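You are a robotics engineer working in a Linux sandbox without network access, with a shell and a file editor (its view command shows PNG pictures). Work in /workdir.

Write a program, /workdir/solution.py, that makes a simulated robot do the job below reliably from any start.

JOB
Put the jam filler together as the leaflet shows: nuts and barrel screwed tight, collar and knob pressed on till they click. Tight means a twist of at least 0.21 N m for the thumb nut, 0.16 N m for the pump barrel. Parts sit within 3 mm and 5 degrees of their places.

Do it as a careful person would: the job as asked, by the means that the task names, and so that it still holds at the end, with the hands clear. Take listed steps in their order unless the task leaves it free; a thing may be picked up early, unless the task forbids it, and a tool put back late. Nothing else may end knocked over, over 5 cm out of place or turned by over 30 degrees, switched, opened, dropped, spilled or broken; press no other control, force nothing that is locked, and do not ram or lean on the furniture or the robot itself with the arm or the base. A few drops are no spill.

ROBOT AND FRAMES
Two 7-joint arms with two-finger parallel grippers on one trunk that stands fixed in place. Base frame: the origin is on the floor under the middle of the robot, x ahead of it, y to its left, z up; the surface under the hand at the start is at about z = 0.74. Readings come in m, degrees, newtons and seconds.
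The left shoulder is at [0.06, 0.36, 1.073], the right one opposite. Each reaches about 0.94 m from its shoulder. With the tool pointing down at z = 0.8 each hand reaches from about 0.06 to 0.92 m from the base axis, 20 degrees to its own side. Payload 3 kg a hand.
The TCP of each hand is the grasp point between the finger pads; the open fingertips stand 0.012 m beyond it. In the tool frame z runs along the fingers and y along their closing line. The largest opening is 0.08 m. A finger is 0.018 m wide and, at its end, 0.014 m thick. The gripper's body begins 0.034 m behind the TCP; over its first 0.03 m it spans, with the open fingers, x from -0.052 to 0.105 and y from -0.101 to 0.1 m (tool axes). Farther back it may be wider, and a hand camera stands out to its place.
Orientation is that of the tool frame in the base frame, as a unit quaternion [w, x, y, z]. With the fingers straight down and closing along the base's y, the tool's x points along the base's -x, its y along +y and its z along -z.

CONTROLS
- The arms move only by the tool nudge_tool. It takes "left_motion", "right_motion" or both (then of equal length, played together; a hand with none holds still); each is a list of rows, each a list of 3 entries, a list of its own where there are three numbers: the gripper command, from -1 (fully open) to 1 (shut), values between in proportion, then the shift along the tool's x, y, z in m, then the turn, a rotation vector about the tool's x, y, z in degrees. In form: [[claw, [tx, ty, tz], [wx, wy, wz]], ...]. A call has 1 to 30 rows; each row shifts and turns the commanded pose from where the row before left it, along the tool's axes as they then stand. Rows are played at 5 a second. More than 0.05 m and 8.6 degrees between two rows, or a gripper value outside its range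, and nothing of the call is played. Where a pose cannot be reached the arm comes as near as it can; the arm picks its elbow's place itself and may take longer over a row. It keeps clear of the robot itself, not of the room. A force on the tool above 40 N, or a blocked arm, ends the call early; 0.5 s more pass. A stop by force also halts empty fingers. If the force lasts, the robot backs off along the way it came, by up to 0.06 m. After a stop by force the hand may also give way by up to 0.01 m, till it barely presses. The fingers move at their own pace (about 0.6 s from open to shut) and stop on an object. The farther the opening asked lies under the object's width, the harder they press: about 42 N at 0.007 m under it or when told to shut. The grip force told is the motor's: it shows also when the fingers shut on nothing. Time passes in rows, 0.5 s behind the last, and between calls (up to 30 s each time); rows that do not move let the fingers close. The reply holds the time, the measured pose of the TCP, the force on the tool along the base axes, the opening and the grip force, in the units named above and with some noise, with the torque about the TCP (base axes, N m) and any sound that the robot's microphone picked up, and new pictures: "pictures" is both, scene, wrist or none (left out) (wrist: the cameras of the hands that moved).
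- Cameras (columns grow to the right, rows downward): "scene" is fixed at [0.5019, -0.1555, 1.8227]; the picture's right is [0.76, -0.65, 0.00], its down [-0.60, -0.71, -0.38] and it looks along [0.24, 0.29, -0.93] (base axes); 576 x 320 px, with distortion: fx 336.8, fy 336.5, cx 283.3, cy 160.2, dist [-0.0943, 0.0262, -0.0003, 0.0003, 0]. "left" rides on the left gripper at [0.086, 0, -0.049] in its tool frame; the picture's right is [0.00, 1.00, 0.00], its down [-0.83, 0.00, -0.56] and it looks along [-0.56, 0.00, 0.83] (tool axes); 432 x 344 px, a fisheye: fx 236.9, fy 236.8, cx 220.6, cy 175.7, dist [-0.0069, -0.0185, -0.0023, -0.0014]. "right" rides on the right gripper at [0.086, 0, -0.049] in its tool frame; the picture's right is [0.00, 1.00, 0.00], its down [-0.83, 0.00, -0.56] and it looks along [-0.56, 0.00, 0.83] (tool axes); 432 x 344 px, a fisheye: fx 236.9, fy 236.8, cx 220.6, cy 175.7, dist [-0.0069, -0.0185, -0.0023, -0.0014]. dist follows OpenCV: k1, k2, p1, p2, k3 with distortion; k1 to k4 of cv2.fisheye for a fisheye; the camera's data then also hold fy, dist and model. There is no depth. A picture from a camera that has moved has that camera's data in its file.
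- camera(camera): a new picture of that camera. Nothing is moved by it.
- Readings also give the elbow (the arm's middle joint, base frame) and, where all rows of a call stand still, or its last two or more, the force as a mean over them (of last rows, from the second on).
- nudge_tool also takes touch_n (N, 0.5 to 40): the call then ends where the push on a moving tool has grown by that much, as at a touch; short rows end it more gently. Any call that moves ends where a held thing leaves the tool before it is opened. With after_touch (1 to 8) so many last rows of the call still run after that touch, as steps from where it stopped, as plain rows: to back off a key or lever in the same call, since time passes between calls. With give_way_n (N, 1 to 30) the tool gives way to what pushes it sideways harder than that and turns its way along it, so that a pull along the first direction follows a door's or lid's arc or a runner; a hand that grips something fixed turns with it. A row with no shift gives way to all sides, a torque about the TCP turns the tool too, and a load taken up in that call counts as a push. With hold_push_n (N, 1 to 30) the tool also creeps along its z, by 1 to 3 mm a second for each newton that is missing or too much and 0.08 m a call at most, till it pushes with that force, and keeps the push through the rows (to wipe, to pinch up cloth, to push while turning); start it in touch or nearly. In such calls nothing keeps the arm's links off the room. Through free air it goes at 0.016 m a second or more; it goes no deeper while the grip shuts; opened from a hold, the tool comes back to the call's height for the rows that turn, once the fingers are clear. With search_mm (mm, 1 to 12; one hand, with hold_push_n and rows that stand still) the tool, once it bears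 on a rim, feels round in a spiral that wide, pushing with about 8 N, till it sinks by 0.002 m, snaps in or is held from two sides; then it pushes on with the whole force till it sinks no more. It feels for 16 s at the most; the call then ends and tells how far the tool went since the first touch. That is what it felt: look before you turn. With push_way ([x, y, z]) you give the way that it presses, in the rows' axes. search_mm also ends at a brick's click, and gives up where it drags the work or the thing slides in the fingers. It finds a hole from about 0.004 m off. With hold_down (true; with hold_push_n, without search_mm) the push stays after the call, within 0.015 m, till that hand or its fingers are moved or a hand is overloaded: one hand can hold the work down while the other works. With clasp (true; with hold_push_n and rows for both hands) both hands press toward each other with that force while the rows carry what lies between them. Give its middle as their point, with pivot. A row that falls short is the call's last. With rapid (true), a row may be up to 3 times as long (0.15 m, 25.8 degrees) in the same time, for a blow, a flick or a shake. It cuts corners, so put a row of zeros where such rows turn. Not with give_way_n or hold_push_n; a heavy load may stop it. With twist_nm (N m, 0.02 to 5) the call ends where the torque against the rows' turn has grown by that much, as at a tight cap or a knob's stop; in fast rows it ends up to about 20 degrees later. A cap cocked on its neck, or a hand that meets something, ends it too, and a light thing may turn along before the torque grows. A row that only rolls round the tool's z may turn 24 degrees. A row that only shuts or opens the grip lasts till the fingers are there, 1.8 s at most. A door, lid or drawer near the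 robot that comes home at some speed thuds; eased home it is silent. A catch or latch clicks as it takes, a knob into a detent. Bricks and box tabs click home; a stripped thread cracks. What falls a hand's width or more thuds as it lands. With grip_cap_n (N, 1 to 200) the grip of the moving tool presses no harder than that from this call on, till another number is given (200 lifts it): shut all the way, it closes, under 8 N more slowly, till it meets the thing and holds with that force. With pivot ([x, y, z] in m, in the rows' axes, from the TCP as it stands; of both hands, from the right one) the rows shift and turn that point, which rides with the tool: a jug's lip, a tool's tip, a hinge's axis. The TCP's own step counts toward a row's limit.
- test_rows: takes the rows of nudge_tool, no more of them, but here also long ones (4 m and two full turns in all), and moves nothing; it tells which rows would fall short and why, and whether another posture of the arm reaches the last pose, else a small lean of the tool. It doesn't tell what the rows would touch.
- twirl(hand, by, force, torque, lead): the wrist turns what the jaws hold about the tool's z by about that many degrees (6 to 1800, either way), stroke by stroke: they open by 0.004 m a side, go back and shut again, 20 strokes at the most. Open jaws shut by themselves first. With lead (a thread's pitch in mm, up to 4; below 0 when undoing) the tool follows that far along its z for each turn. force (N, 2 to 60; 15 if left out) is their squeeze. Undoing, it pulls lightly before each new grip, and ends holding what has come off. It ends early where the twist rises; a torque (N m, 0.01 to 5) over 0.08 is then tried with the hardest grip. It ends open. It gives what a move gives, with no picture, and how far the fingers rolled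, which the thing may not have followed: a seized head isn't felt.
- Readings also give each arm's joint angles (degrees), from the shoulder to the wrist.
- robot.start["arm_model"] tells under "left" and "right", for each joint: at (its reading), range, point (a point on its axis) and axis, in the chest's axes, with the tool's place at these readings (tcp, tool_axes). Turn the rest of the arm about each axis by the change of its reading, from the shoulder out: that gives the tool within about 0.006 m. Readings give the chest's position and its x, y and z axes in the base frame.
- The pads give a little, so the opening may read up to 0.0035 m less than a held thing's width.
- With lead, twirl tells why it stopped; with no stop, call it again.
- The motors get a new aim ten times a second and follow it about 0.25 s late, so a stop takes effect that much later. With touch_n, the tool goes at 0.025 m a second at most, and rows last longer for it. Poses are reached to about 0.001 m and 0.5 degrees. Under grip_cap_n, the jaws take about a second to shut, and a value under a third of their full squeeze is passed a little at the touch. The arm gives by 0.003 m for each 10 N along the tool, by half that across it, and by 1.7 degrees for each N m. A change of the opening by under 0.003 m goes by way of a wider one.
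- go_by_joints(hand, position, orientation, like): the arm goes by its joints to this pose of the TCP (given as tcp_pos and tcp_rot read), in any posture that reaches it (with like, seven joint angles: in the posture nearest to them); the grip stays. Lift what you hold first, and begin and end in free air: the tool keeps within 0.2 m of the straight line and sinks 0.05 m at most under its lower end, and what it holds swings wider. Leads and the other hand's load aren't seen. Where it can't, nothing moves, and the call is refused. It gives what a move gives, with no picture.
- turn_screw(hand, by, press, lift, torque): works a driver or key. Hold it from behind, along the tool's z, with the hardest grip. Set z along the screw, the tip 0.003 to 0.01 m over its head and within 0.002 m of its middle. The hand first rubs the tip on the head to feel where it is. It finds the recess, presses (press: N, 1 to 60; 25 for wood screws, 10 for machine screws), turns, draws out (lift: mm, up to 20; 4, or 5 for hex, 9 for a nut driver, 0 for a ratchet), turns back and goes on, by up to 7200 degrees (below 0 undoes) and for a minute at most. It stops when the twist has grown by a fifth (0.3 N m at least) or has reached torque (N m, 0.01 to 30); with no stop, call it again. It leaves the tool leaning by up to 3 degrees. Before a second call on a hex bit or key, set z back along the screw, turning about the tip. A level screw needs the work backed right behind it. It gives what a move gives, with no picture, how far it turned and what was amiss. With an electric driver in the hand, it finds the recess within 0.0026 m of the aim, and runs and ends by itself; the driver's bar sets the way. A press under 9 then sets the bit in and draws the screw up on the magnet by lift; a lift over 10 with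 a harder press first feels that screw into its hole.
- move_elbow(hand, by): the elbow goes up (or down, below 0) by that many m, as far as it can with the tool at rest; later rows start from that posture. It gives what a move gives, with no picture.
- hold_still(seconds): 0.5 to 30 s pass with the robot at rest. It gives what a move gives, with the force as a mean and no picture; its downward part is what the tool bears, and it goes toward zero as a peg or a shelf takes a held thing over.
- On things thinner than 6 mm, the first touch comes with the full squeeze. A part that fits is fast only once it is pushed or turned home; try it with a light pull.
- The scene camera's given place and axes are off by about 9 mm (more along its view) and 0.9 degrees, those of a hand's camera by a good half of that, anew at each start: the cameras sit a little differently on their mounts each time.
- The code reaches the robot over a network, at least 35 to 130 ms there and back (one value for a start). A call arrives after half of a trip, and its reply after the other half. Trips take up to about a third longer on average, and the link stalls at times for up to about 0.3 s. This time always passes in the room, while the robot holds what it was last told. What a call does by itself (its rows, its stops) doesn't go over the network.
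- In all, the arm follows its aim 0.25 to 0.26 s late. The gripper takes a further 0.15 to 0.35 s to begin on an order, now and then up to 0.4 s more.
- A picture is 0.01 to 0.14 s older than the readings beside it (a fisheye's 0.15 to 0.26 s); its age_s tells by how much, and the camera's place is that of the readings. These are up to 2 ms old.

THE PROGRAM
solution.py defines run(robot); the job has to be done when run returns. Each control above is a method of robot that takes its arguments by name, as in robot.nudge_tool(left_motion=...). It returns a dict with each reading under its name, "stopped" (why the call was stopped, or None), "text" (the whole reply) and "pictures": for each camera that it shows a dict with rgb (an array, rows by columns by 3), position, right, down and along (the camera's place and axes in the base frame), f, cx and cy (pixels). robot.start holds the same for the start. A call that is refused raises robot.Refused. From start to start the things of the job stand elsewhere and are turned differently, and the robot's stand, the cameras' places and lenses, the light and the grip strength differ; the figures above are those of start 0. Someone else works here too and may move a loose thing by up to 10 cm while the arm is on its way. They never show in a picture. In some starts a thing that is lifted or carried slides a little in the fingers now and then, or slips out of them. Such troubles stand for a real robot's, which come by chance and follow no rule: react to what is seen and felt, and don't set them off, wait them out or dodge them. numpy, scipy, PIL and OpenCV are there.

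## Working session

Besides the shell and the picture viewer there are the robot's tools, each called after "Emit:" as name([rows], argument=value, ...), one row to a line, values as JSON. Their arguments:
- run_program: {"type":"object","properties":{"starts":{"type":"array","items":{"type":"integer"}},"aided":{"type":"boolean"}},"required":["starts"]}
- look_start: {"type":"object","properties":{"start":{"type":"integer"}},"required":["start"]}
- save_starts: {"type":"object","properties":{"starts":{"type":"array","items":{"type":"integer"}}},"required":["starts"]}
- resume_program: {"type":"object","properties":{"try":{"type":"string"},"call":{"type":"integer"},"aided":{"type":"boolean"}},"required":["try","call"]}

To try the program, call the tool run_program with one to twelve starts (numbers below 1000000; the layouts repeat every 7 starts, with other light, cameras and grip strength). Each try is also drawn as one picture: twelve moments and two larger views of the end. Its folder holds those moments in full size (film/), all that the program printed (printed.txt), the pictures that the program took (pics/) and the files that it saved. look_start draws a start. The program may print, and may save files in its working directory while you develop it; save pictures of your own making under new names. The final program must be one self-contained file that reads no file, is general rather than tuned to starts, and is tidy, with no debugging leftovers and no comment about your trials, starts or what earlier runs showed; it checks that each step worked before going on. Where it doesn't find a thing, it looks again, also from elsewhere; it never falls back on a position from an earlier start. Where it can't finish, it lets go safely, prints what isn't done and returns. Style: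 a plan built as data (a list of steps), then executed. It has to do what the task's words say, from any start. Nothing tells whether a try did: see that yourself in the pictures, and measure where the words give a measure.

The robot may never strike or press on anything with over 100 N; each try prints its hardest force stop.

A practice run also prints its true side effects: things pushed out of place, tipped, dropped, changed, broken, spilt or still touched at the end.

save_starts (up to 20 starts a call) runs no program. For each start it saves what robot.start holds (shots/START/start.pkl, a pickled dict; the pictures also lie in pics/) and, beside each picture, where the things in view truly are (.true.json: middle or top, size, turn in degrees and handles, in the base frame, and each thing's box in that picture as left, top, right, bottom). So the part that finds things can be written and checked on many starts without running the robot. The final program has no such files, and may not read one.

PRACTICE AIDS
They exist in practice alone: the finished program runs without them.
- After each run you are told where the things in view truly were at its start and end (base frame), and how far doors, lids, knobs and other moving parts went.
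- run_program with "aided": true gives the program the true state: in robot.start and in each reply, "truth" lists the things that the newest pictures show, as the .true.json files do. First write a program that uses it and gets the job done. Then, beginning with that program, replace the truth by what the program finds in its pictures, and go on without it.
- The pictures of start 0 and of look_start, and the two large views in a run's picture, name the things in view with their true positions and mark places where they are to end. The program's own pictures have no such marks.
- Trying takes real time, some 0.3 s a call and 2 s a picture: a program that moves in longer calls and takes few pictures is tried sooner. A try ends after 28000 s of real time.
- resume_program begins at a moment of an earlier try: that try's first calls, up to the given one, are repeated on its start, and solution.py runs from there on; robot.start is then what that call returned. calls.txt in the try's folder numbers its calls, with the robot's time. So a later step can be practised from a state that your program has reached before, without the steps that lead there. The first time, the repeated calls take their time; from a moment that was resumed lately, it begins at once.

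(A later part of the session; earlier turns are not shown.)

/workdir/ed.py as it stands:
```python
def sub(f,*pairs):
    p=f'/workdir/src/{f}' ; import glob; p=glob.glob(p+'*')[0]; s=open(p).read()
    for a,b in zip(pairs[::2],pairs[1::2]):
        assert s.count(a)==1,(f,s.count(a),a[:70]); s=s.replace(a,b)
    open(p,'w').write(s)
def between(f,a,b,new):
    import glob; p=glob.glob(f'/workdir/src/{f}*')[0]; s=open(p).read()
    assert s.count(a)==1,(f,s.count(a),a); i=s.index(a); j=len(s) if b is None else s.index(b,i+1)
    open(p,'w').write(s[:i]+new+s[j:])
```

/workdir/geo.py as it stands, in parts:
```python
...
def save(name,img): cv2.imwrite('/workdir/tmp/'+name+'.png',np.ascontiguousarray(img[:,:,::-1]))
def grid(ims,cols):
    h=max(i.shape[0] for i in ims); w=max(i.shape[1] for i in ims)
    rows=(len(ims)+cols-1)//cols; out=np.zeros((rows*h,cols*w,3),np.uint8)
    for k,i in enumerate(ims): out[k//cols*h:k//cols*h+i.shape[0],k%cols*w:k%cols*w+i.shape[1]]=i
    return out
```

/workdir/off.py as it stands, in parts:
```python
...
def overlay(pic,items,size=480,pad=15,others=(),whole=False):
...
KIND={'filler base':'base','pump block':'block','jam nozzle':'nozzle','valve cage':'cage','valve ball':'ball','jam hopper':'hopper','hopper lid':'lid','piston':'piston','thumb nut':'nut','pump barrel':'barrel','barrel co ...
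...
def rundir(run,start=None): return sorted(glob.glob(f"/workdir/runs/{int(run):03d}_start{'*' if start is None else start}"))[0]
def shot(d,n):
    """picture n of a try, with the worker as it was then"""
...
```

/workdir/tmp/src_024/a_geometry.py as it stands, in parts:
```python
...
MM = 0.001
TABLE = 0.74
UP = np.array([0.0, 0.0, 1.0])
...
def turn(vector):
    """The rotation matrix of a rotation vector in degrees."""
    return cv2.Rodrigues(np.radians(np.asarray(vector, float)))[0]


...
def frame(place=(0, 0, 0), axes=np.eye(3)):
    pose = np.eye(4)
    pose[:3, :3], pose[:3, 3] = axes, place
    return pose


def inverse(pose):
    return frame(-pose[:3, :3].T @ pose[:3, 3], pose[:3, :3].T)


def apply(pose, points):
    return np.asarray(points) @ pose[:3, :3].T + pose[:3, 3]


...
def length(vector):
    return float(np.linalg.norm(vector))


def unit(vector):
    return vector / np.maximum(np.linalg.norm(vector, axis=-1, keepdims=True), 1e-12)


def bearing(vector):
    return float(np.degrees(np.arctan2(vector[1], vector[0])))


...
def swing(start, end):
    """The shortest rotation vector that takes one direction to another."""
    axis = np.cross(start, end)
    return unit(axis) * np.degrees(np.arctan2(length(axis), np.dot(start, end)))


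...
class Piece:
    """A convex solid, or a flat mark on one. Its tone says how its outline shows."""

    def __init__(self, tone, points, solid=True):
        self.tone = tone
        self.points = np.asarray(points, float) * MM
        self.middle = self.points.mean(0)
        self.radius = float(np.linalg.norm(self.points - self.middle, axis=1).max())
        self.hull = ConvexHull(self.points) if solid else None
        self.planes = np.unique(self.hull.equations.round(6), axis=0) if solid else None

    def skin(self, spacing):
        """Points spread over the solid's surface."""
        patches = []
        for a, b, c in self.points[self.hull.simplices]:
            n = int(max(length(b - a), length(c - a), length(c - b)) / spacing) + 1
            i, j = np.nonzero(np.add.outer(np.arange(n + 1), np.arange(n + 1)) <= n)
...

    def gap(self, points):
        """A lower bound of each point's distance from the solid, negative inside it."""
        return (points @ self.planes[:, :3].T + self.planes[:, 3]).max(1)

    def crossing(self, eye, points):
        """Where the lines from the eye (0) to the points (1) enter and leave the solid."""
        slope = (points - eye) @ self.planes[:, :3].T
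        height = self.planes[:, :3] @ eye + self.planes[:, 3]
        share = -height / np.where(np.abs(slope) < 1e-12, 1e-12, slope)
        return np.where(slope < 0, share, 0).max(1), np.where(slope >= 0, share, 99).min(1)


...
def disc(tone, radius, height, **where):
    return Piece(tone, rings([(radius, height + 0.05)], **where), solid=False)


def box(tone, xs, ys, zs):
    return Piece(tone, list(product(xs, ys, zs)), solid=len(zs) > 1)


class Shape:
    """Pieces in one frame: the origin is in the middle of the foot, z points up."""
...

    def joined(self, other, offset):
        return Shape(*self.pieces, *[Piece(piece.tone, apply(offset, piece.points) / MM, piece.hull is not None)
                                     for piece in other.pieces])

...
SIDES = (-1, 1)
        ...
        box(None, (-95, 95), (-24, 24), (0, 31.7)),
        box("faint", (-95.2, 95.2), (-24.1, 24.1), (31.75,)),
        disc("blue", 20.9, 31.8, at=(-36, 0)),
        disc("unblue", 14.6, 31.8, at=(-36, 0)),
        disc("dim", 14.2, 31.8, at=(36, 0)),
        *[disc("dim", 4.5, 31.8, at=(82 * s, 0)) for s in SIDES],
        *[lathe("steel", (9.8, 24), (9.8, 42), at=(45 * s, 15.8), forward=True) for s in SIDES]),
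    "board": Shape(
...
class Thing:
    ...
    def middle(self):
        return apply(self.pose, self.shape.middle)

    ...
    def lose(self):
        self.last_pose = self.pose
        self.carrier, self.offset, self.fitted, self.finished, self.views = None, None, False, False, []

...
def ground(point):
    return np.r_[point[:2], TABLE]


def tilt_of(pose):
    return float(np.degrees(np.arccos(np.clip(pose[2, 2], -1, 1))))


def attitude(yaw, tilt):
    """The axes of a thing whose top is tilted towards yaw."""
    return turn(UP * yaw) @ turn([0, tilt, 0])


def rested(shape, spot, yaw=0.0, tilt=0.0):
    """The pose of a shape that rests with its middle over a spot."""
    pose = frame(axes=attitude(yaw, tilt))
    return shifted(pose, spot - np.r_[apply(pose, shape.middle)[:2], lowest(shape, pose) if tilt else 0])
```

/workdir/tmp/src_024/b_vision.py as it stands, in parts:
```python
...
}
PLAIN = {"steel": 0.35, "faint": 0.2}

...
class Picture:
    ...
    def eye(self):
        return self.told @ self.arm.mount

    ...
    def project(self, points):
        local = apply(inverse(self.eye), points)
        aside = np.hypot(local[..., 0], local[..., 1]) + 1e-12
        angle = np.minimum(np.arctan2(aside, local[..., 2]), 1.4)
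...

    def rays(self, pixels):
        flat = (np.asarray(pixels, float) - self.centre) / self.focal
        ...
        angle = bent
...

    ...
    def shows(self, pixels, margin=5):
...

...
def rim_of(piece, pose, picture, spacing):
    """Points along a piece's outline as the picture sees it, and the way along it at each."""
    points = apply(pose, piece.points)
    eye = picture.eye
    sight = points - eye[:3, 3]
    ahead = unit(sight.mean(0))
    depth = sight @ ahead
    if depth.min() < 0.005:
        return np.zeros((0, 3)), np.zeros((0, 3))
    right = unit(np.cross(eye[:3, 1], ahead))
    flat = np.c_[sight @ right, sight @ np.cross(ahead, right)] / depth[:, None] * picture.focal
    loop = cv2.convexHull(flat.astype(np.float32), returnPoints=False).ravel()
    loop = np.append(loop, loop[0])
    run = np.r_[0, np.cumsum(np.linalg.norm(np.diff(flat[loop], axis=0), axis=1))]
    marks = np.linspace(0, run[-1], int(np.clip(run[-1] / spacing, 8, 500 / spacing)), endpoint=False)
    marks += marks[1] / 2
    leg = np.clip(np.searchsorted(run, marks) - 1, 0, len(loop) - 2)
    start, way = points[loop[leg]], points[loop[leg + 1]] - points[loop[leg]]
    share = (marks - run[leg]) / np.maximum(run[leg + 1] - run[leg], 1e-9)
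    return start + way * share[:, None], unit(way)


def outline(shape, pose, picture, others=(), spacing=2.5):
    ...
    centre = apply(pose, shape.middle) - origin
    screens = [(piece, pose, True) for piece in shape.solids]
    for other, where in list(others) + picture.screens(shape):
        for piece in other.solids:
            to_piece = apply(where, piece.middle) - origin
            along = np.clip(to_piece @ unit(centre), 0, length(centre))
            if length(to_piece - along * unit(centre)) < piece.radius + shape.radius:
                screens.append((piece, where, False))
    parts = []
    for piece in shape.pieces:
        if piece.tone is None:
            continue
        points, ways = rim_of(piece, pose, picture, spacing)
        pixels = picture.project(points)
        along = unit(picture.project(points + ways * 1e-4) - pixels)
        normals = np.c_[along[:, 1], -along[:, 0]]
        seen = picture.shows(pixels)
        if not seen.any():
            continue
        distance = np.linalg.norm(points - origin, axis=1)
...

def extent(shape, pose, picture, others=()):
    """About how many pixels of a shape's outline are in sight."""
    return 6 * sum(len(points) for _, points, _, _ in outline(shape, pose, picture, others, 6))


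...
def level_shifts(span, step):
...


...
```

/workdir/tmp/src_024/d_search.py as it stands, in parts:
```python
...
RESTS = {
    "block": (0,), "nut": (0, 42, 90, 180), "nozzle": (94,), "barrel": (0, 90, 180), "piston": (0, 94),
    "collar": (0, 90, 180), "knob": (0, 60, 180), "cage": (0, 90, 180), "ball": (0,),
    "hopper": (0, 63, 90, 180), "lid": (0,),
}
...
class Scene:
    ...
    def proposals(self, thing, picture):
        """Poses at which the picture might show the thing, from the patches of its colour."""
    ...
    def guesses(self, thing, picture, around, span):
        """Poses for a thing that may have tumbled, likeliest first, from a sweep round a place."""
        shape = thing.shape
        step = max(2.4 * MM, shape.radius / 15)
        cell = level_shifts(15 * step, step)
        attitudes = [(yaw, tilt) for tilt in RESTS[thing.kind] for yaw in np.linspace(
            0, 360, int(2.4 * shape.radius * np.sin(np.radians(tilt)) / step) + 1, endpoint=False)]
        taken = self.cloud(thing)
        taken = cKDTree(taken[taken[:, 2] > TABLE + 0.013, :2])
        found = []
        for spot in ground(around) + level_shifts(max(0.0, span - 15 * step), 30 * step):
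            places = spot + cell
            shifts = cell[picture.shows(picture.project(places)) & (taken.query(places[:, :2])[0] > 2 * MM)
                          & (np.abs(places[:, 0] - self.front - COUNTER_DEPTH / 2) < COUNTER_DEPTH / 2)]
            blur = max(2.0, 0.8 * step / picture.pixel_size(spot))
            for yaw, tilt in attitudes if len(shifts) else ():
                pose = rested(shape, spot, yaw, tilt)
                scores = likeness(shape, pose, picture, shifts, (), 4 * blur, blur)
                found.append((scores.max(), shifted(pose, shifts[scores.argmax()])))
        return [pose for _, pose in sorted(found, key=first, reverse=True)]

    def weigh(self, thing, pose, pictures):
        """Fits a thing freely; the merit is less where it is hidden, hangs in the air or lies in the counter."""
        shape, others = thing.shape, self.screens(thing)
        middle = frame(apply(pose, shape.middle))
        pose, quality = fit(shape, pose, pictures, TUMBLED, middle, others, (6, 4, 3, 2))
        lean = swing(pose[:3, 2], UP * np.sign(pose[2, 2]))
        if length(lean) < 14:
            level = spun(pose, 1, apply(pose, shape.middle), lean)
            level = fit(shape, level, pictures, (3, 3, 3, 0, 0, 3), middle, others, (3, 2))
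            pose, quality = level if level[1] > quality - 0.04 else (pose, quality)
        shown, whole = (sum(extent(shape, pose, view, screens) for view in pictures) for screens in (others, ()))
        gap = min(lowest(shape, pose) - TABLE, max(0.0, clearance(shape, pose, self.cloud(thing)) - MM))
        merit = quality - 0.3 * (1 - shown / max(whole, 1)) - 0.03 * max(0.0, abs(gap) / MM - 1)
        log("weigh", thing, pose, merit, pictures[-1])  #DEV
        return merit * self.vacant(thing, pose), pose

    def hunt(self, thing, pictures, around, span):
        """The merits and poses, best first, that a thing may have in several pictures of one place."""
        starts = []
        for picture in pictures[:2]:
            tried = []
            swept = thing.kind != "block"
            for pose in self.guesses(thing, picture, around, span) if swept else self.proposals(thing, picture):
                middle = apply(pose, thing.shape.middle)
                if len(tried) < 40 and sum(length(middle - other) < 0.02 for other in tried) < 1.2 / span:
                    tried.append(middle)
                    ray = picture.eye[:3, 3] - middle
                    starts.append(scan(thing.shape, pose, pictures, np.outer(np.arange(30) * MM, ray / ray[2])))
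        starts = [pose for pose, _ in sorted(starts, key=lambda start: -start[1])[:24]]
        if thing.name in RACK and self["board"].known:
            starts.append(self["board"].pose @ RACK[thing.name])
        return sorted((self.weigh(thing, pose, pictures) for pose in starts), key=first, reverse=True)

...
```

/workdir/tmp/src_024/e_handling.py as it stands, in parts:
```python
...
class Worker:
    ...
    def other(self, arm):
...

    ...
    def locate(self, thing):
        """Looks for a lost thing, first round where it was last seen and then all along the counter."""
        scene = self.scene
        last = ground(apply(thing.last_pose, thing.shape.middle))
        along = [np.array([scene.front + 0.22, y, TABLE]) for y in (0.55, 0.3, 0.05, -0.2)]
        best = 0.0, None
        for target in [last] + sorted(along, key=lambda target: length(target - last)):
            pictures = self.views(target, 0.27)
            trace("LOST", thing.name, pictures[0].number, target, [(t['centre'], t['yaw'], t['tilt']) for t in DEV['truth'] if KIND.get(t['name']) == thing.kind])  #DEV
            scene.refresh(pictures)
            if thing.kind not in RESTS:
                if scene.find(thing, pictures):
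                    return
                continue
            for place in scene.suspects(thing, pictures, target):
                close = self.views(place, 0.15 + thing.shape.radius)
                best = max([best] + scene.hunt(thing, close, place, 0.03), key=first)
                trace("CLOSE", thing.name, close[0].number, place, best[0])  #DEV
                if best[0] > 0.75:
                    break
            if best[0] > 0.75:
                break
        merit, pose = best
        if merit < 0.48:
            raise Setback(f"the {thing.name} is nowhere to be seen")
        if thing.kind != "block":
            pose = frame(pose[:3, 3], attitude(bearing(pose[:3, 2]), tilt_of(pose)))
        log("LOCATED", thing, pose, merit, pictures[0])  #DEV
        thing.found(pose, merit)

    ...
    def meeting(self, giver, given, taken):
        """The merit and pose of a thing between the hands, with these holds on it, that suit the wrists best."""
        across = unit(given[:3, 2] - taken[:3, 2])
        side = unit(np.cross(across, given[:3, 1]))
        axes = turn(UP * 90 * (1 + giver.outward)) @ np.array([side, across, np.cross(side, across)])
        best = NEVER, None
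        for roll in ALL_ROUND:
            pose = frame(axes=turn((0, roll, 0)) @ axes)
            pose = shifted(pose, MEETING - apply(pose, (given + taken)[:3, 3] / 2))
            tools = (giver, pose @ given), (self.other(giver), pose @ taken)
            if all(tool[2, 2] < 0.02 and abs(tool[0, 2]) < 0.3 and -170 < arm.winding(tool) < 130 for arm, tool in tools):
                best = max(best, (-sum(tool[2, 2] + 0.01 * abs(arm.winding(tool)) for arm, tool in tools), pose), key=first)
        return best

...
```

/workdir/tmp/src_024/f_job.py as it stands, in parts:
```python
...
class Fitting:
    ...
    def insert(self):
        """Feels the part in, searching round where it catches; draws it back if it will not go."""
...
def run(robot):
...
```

View /workdir/tmp/a.png

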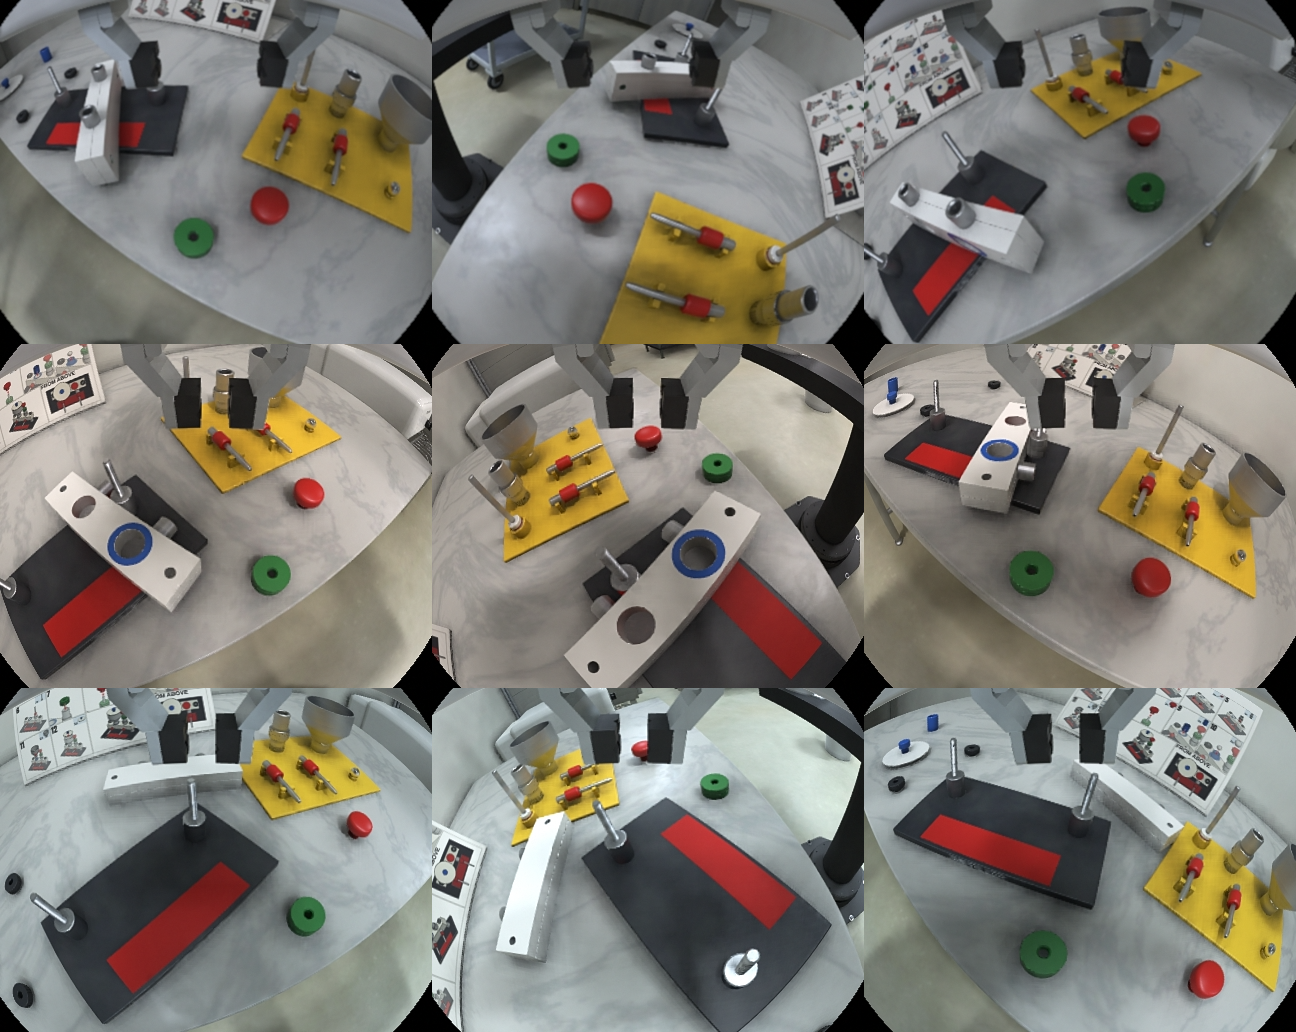

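```bash
cd /workdir
python3 - <<'E'
from ed import *
sub('a_','''        box("faint", (-95.2, 95.2), (-24.1, 24.1), (31.75,)),
''','''        *[box("face", (-95.2, 95.2), (-24.1, 24.1), (z,)) for z in (-0.05, 31.75)],
        box("face", (-95.2, 95.2), (-24.1,), (0, 31.7)),
''',
'''        *[disc("dim", 4.5, 31.8, at=(82 * s, 0)) for s in SIDES],
''','''        *[disc("dim", 4.5, z, at=(82 * s, 0)) for s in SIDES for z in (-0.2, 31.8)],
        *[disc("dim", 6.6, 42, at=(45 * s, 15.8), forward=True) for s in SIDES],
''',
'solid=len(zs) > 1)','solid=min(len(ys), len(zs)) > 1)',
'''    """The axes of a thing whose top is tilted towards yaw."""
    return turn(UP * yaw) @ turn([0, tilt, 0])''','''    """The axes of a thing that is rolled by tilt about its x, which points towards yaw."""
    return turn(UP * yaw) @ turn([tilt, 0, 0])''',
'''    def gap(self, points):''','''    def shows_outline(self, pose):
        """A pale face stands out only while it is the one that the light falls on."""
        if self.tone != "face":
            return self.tone is not None
        a, b, c = apply(pose, self.points[:3])
        return abs(unit(np.cross(b - a, c - a))[2]) > 0.7

    def gap(self, points):''')
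sub('b_','PLAIN = {"steel": 0.35, "faint": 0.2}','PLAIN = {"steel": 0.35, "faint": 0.2, "face": 0.2}',
'''        if piece.tone is None:
            continue''','''        if not piece.shows_outline(pose):
            continue''')
sub('d_','"block": (0,), "nut"','"block": (0, 180, 270), "nut"',
'''        attitudes = [(yaw, tilt) for tilt in RESTS[thing.kind] for yaw in np.linspace(
            0, 360, int(2.4 * shape.radius * np.sin(np.radians(tilt)) / step) + 1, endpoint=False)]
''','''        attitudes = []
        for tilt in RESTS[thing.kind]:
            arm = shape.radius * (1.0 if thing.kind == "block" else np.sin(np.radians(tilt)))
            attitudes += [(yaw, tilt) for yaw in np.linspace(0, 360, int(2.4 * arm / step) + 1, endpoint=False)]
''',
'''            swept = thing.kind != "block"
            for pose in self.guesses(thing, picture, around, span) if swept else self.proposals(thing, picture):
''','''            for pose in self.guesses(thing, picture, around, span):
''')
sub('e_','attitude(bearing(pose[:3, 2]), tilt_of(pose))','attitude(bearing(pose[:3, 2]) + 90, tilt_of(pose))')
E
cat > h3.py <<'E'
"""hunt offline: h3.py run start name first_pic span [x y]"""
import os; os.environ['OMP_NUM_THREADS']=os.environ['OPENBLAS_NUM_THREADS']='1'
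from off import *
def go(run,s,name,n,span,at=None,top=4):
    d=rundir(run,s); P=[shot(d,n+k) for k in range(3)]; W=P[0].W; sc=W.scene; t=sc[name]
    for p in P: p.arm=P[0].arm
    if t.offset is not None: t.lose()
    T=[x for x in P[0].truth if KIND.get(x['name'])==t.kind]
    if at is None:
        e=P[0].eye; r=e[:3,2]; at=e[:3,3]+r*(TABLE-e[2,3])/r[2]
    t0=time.time(); R=sc.hunt(t,P,np.array([*at[:2],TABLE]),span)
    print(run,s,n,'at',np.round(at,3),[(x['centre'],x['yaw'],x['tilt']) for x in T],f'{time.time()-t0:.0f}s')
    seen=[]
    for m,pose in R:
        key=(apply(pose,t.shape.middle),pose[:3,2],pose[:3,0])
        if len(seen)<top and all(length(key[0]-k[0])>0.004 or key[1]@k[1]<0.95 or (t.kind=='block' and key[2]@k[2]<0.9) for k in seen):
            seen.append(key); print('   ',round(m,2),key[0].round(3),'yaw',round(bearing(pose[:3,0])),'tilt',round(tilt_of(pose)))
    return P,t,R
if __name__=='__main__':
    ims=[]
    for a in ((23,28,'block',60),(23,28,'block',63),(23,29,'block',56),(23,37,'block',100),(23,37,'block',103),(23,35,'block',79)):
        P,t,R=go(*a,0.17)
        ims+=[overlay(P[0],[(t.shape,R[0][1])],400)]
    save('a',grid(ims,3))
E
python3 h3.py
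```

```text
Still running in the background as job /tmp/bash_jobs.1000/8e26aa37e237 (pid 7834).
```

View /workdir/tmp/a.png

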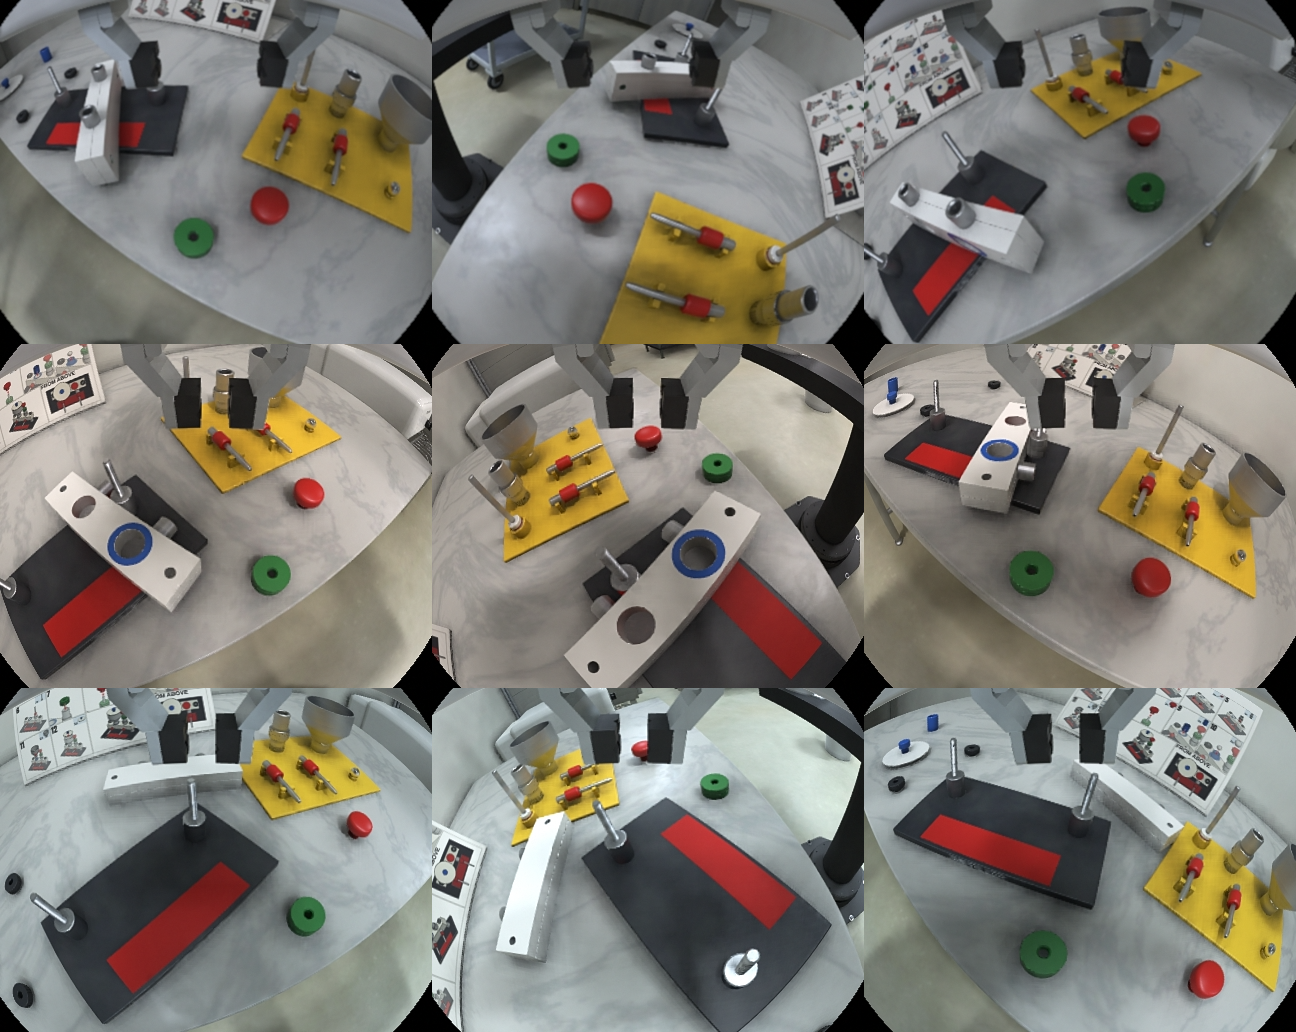

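```bash
cd /workdir && cat /tmp/bash_jobs.1000/8e26aa37e237/stdout /tmp/bash_jobs.1000/8e26aa37e237/stderr; ps aux --sort=-%cpu | head -5 | cut -c1-200
```

```text
USER       PID %CPU %MEM    VSZ   RSS TTY      STAT START   TIME COMMAND
root         1  0.6  0.3  68704 14024 ?        S<Ll Dec21   3:23 /process_api --firecracker-init --addr 0.0.0.0:2024 --max-ws-buffer-size 32768 --block-local-connections --log-vsock-port 5002 --contro
root      7840  0.3  0.0      0     0 ?        I    03:08   0:01 [kdamond.0]
```

```bash
cd /workdir && kill -- -$(cat /tmp/bash_jobs.1000/8e26aa37e237/pid); python3 - <<'E'
from ed import *
sub('d_','''        cell = level_shifts(15 * step, step)
''','''        half = span / np.ceil(span / (15 * step))
        cell, marks = level_shifts(half, step), np.arange(half - span, span, 2 * half)
''','''        for spot in ground(around) + level_shifts(max(0.0, span - 15 * step), 30 * step):
''','''        for spot in ground(around) + np.array(list(product(marks, marks, [0]))):
''')
sub('e_','scene.hunt(thing, close, place, 0.03)','scene.hunt(thing, close, place, 0.035)')
E
timeout 500 python3 -u -c "
import cProfile,pstats
from h3 import *
cProfile.run('go(23,28,\"block\",60,0.17)','tmp/prof')
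pstats.Stats('tmp/prof').sort_stats('cumtime').print_stats(22)" | cut -c1-150
```

```text
23 28 60 at [ 0.681 -0.013  0.74 ] [([0.669, 0.139, 0.785], 42.0, 90)] 108s
    0.92 [0.668 0.139 0.785] yaw 42 tilt 90
    0.84 [0.668 0.139 0.785] yaw -137 tilt 91
    0.53 [0.681 0.14  0.769] yaw -138 tilt 180
    0.0 [0.665 0.14  0.761] yaw 46 tilt 180
Tue Dec 22 03:20:49 2026    tmp/prof

         19336193 function calls (19287130 primitive calls) in 108.085 seconds

   Ordered by: cumulative time
   List reduced from 389 to 22 due to restriction <22>

   ncalls  tottime  percall  cumtime  percall filename:lineno(function)
        1    0.000    0.000  108.086  108.086 {built-in method builtins.exec}
        1    0.001    0.001  108.086  108.086 <string>:1(<module>)
        1    0.000    0.000  108.085  108.085 /workdir/h3.py:4(go)
        1    0.003    0.003  108.024  108.024 /workdir/src/d_search.py:199(hunt)
     1680    9.562    0.006   86.572    0.052 /workdir/src/b_vision.py:144(outline)
     1128    1.619    0.001   67.808    0.060 /workdir/src/b_vision.py:258(likeness)
        2    0.035    0.018   59.665   29.832 /workdir/src/d_search.py:159(guesses)
144729/95839    0.173    0.000   38.380    0.000 {built-in method builtins.sorted}
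       25    0.000    0.000   38.263    1.531 /workdir/src/d_search.py:213(<genexpr>)
       24    0.002    0.000   38.263    1.594 /workdir/src/d_search.py:183(weigh)
       44    0.022    0.001   30.328    0.689 /workdir/src/b_vision.py:240(fit)
   423638   22.366    0.000   29.294    0.000 /workdir/src/a_geometry.py:134(crossing)
    21376    3.114    0.000   17.321    0.001 /workdir/src/b_vision.py:122(rim_of)
   959073   10.572    0.000   10.846    0.000 /workdir/src/a_geometry.py:51(apply)
  1260629   10.669    0.000   10.669    0.000 {method 'reduce' of 'numpy.ufunc' objects}
       80    0.003    0.000   10.066    0.126 /workdir/src/b_vision.py:269(scan)
    53109    4.271    0.000    9.935    0.000 /workdir/src/b_vision.py:73(project)
  273/129    0.002    0.000    7.512    0.058 {built-in method builtins.sum}
       72    0.000    0.000    7.493    0.104 /workdir/src/d_search.py:193(<genexpr>)
      144    0.001    0.000    7.492    0.052 /workdir/src/b_vision.py:181(extent)
    42566    2.648    0.000    7.347    0.000 /workdir/src/b_vision.py:79(rays)
```

```bash
cd /workdir && python3 - <<'E'
from ed import *
between('b_','    parts = []\n','\n\ndef extent','''    pieces = [piece for piece in shape.pieces if piece.shows_outline(pose)]
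    rims = [rim_of(piece, pose, picture, spacing) for piece in pieces]
    owner = np.repeat(np.arange(len(pieces)), [len(points) for points, _ in rims])
    points, ways = (np.vstack(column) for column in zip(*rims))
    pixels = picture.project(points)
    along = unit(picture.project(points + ways * 1e-4) - pixels)
    normals = np.c_[along[:, 1], -along[:, 0]]
    seen, distance = picture.shows(pixels), np.linalg.norm(points - origin, axis=1)
    probes = origin + picture.rays([pixels + normals * out for out in (-1, 2.5)]) * distance[:, None]
    for screen, where, own in screens if seen.any() else ():
        itself = np.array([own and piece is screen for piece in pieces])[owner]
        merges = np.array([own and piece.hull is not None and piece.tone == screen.tone for piece in pieces])[owner]
        back = inverse(where)
        enter, leave = screen.crossing(apply(back, origin), apply(back, probes))
        seen &= itself | ~((enter < leave) & (merges | (enter < 1 - (4 if own else 2) * MM / distance))).any(0)
    masks = [(piece.tone, seen & (owner == index)) for index, piece in enumerate(pieces)]
    return [(tone, points[mask], pixels[mask], normals[mask]) for tone, mask in masks if mask.any()]
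''')
sub('a_','np.where(slope < 0, share, 0).max(1), np.where(slope >= 0, share, 99).min(1)','np.where(slope < 0, share, 0).max(-1), np.where(slope >= 0, share, 99).min(-1)')
sub('b_','''    right = unit(np.cross(eye[:3, 1], ahead))
    flat = np.c_[sight @ right, sight @ np.cross(ahead, right)] / depth[:, None] * picture.focal
''','''    right = unit(cross(eye[:3, 1], ahead))
    flat = np.c_[sight @ right, sight @ cross(ahead, right)] / depth[:, None] * picture.focal
''')
sub('a_','def bearing(vector):','''def cross(a, b):
    return np.array([a[1] * b[2] - a[2] * b[1], a[2] * b[0] - a[0] * b[2], a[0] * b[1] - a[1] * b[0]])


def bearing(vector):''','axis = np.cross(start, end)','axis = cross(start, end)','unit(np.cross(b - a, c - a))','unit(cross(b - a, c - a))')
E
sed -i 's/np\.cross(across, given/cross(across, given/; s/np\.cross(side, across)/cross(side, across)/' src/e_handling.py
timeout 500 python3 -u -c "
import cProfile,pstats
from h3 import *
cProfile.run('go(23,28,\"block\",60,0.17)','tmp/prof')
pstats.Stats('tmp/prof').sort_stats('tottime').print_stats(14)" | cut -c1-150
```

```text
23 28 60 at [ 0.681 -0.013  0.74 ] [([0.669, 0.139, 0.785], 42.0, 90)] 43s
    0.92 [0.668 0.139 0.785] yaw 42 tilt 90
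    0.84 [0.668 0.139 0.785] yaw -137 tilt 91
    0.53 [0.681 0.14  0.769] yaw -138 tilt 180
    0.0 [0.665 0.14  0.761] yaw 46 tilt 180
Tue Dec 22 03:21:50 2026    tmp/prof

         6610621 function calls (6609222 primitive calls) in 42.751 seconds

   Ordered by: internal time
   List reduced from 394 to 14 due to restriction <14>

   ncalls  tottime  percall  cumtime  percall filename:lineno(function)
   324936    6.581    0.000    6.581    0.000 {method 'reduce' of 'numpy.ufunc' objects}
   106247    3.637    0.000    3.667    0.000 /workdir/src/a_geometry.py:51(apply)
    16921    3.400    0.000    5.066    0.000 /workdir/src/a_geometry.py:138(crossing)
    13717    3.274    0.000    6.772    0.000 /workdir/src/b_vision.py:73(project)
    19947    2.710    0.000    2.710    0.000 {remap}
    21376    2.508    0.000   10.298    0.000 /workdir/src/b_vision.py:122(rim_of)
     1128    1.581    0.001   30.053    0.027 /workdir/src/b_vision.py:251(likeness)
    10405    1.568    0.000    4.121    0.000 /workdir/src/b_vision.py:92(shows)
     1680    1.503    0.001   21.541    0.013 /workdir/src/b_vision.py:144(outline)
   124158    0.798    0.000    2.398    0.000 /workdir/src/a_geometry.py:74(unit)
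       13    0.758    0.058    0.758    0.058 {method 'argsort' of 'numpy.ndarray' objects}
```

```bash
cd /workdir && timeout 560 python3 -u h3.py
```

```text
23 28 60 at [ 0.681 -0.013  0.74 ] [([0.669, 0.139, 0.785], 42.0, 90)] 40s
    0.92 [0.668 0.139 0.785] yaw 42 tilt 90
    0.84 [0.668 0.139 0.785] yaw -137 tilt 91
    0.53 [0.681 0.14  0.769] yaw -138 tilt 180
    0.0 [0.665 0.14  0.761] yaw 46 tilt 180
23 28 63 at [0.767 0.051 0.74 ] [([0.669, 0.139, 0.785], 42.0, 90)] 45s
    0.95 [0.669 0.14  0.785] yaw 42 tilt 90
    0.93 [0.669 0.14  0.785] yaw -138 tilt 91
    0.0 [ 0.749 -0.105  0.76 ] yaw 177 tilt 180
    0.0 [ 0.802 -0.092  0.753] yaw -146 tilt 176
23 29 56 at [0.683 0.018 0.74 ] [([0.698, 0.12, 0.768], 28.0, 0)] 40s
    0.98 [0.698 0.12  0.768] yaw 28 tilt 0
    0.0 [ 0.791 -0.079  0.766] yaw -176 tilt 180
    0.0 [ 0.838 -0.123  0.765] yaw -85 tilt 172
    0.0 [ 0.823 -0.113  0.762] yaw 154 tilt 175
23 37 100 at [0.711 0.092 0.74 ] [([0.855, 0.095, 0.756], -103.0, 180)] 39s
    0.94 [0.855 0.095 0.756] yaw -103 tilt 180
    0.0 [ 0.815 -0.067  0.764] yaw -169 tilt 180
    0.0 [ 0.815 -0.06   0.76 ] yaw -159 tilt 180
    0.0 [ 0.844 -0.065  0.764] yaw -77 tilt 180
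23 37 103 at [0.764 0.052 0.74 ] [([0.855, 0.095, 0.756], -103.0, 180)] 44s
    0.92 [0.856 0.095 0.756] yaw -103 tilt 180
    0.0 [ 0.819 -0.11   0.765] yaw -143 tilt 180
    0.0 [ 0.829 -0.062  0.76 ] yaw -166 tilt 180
    0.0 [ 0.821 -0.116  0.762] yaw -135 tilt 180
23 35 79 at [0.74 0.25 0.74] [([0.821, 0.37, 0.756], -104.0, 0)] 37s
    0.9 [0.821 0.37  0.756] yaw -104 tilt 0
    0.89 [0.822 0.37  0.756] yaw 76 tilt 180
    0.88 [0.839 0.365 0.756] yaw -104 tilt 180
    0.44 [0.824 0.342 0.755] yaw -117 tilt 180
```

View /workdir/tmp/a.png

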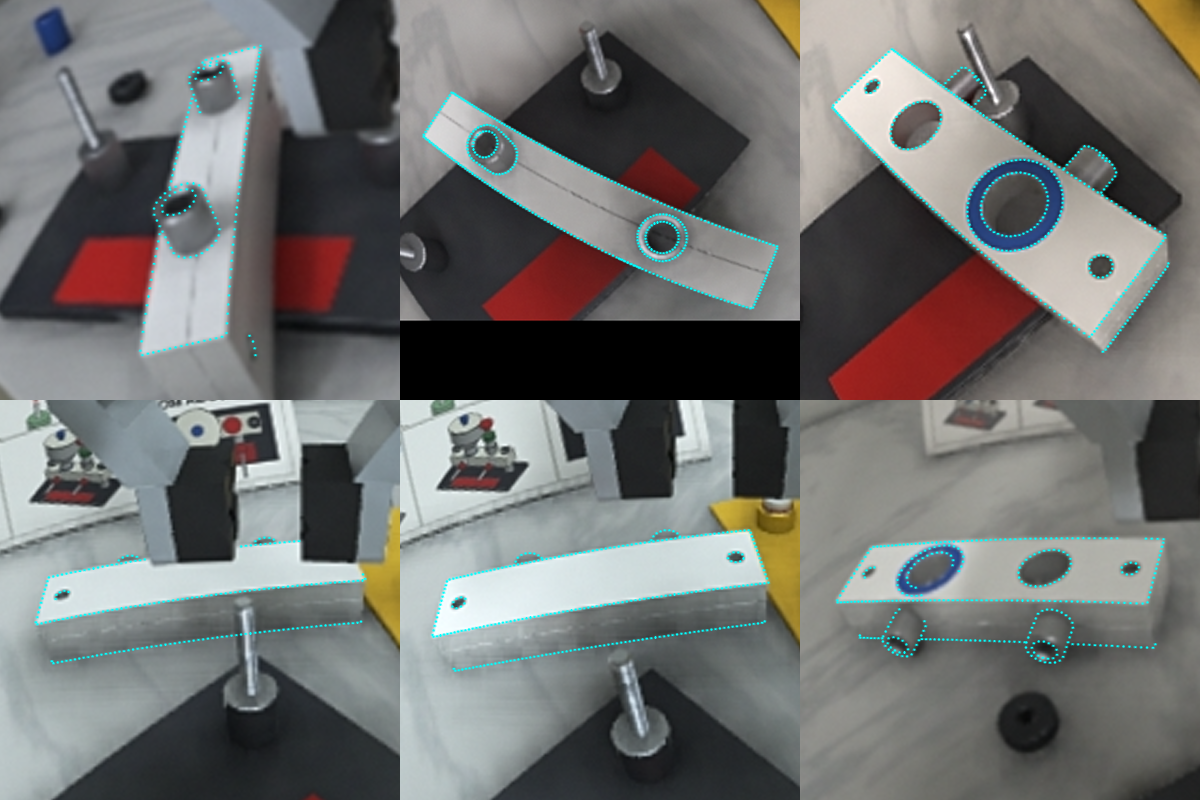

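```bash
cd /workdir && python3 - <<'E'
from ed import *
# only the upward face
between('a_','    def shows_outline','    def gap','')
sub('b_','''    pieces = [piece for piece in shape.pieces if piece.shows_outline(pose)]
''','''    pieces = shape.marked(pose)
''')
sub('a_','''    def joined(self, other, offset):''','''    def marked(self, pose):
        """The pieces whose outlines show; of the pale faces only the uppermost, on which the light falls."""
        faces = [piece for piece in self.pieces if piece.tone == "face"]
        dull = sorted(faces, key=lambda face: pose[2, :3] @ unit(face.middle - self.face_middle))[:-1]
        return [piece for piece in self.pieces if piece.tone is not None and piece not in dull]

    def joined(self, other, offset):''')
E
python3 - <<'E'
import sys; sys.path.insert(0,'/workdir')
from ed import *
# simpler: a face knows the way it looks
between('a_','    def marked(self, pose):','    def joined','')
sub('a_','''    """A convex solid, or a flat mark on one. Its tone says how its outline shows."""

    def __init__(self, tone, points, solid=True):
        self.tone = tone
''','''    """A convex solid, or a flat mark on one. Its tone says how its outline shows.

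    A pale face has a normal: it stands out only while it looks upwards, into the light.
    """

    def __init__(self, tone, points, solid=True, normal=None):
        self.tone, self.normal = tone, normal
''','''    def gap(self, points):''','''    def shows(self, pose):
        return self.tone is not None and (self.normal is None or pose[2, :3] @ self.normal > 0.7)

    def gap(self, points):''',
'''def box(tone, xs, ys, zs):
    return Piece(tone, list(product(xs, ys, zs)), solid=min(len(ys), len(zs)) > 1)''','''def box(tone, xs, ys, zs, normal=None):
    return Piece(tone, list(product(xs, ys, zs)), min(len(ys), len(zs)) > 1, normal)''',
'''        *[box("face", (-95.2, 95.2), (-24.1, 24.1), (z,)) for z in (-0.05, 31.75)],
        box("face", (-95.2, 95.2), (-24.1,), (0, 31.7)),
''','''        box("faint", (-95.2, 95.2), (-24.1, 24.1), (31.75,), UP),
        box("faint", (-95.2, 95.2), (-24.1, 24.1), (-0.05,), -UP),
        box("faint", (-95.2, 95.2), (-24.1,), (0, 31.7), (0, -1, 0)),
''','''        return Shape(*self.pieces, *[Piece(piece.tone, apply(offset, piece.points) / MM, piece.hull is not None)
                                     for piece in other.pieces])''','''        return Shape(*self.pieces, *[Piece(piece.tone, apply(offset, piece.points) / MM, piece.hull is not None,
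                                           piece.normal) for piece in other.pieces])''')
sub('b_','pieces = shape.marked(pose)','pieces = [piece for piece in shape.pieces if piece.shows(pose)]',', "face": 0.2}','}')
sub('d_','''        shown, whole = (sum(extent(shape, pose, view, screens) for view in pictures) for screens in (others, ()))
''','''        shown, *whole = (sum(extent(shape, at, view, screens) for view in pictures) for at, screens in (
            (pose, others), (pose, ()), (middle @ frame(-shape.middle, attitude(bearing(pose[:3, 0]), 0)), ())))
''','(1 - shown / max(whole, 1))','(1 - shown / max(*whole, 1))',
'"""Fits a thing freely; the merit is less where it is hidden, hangs in the air or lies in the counter."""',
'"""Fits a thing freely; the merit is less where it shows little, hangs in the air or lies in the counter."""')
sub('d_','middle @ frame(-shape.middle, attitude(bearing(pose[:3, 0]), 0))','rested(shape, ground(middle[:3, 3]), bearing(pose[:3, 0]))')
E
(timeout 560 python3 -u h3.py > tmp/h3.txt 2>&1 &) ; sleep 1; echo ok
```

```text
ok
```

```bash
cd /workdir && ls && wc -l src/* && cat tmp/h3.txt | tail -30
```

```text
build.py
ed.py
exp
geo.py
h1.py
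h2.py
h3.py
lg
lib0.py
lib1.py
m1.py
m2.py
m3.py
m4.py
meas.py
o1.py
o10.py
o11.py
o12.py
o2.py
o3.py
o4.py
o5.py
o6.py
o7.py
o8.py
o9.py
off.py
pics
runs
shots
sim.py
sim2.py
solution.py
src
start0
t1.py
t2.py
t3.py
t4.py
t5.py
tmp
   373 src/a_geometry.py
   303 src/b_vision.py
   151 src/c_motion.py
   247 src/d_search.py
   509 src/e_handling.py
   450 src/f_job.py
    98 src/z_dev.py
  2131 total
```

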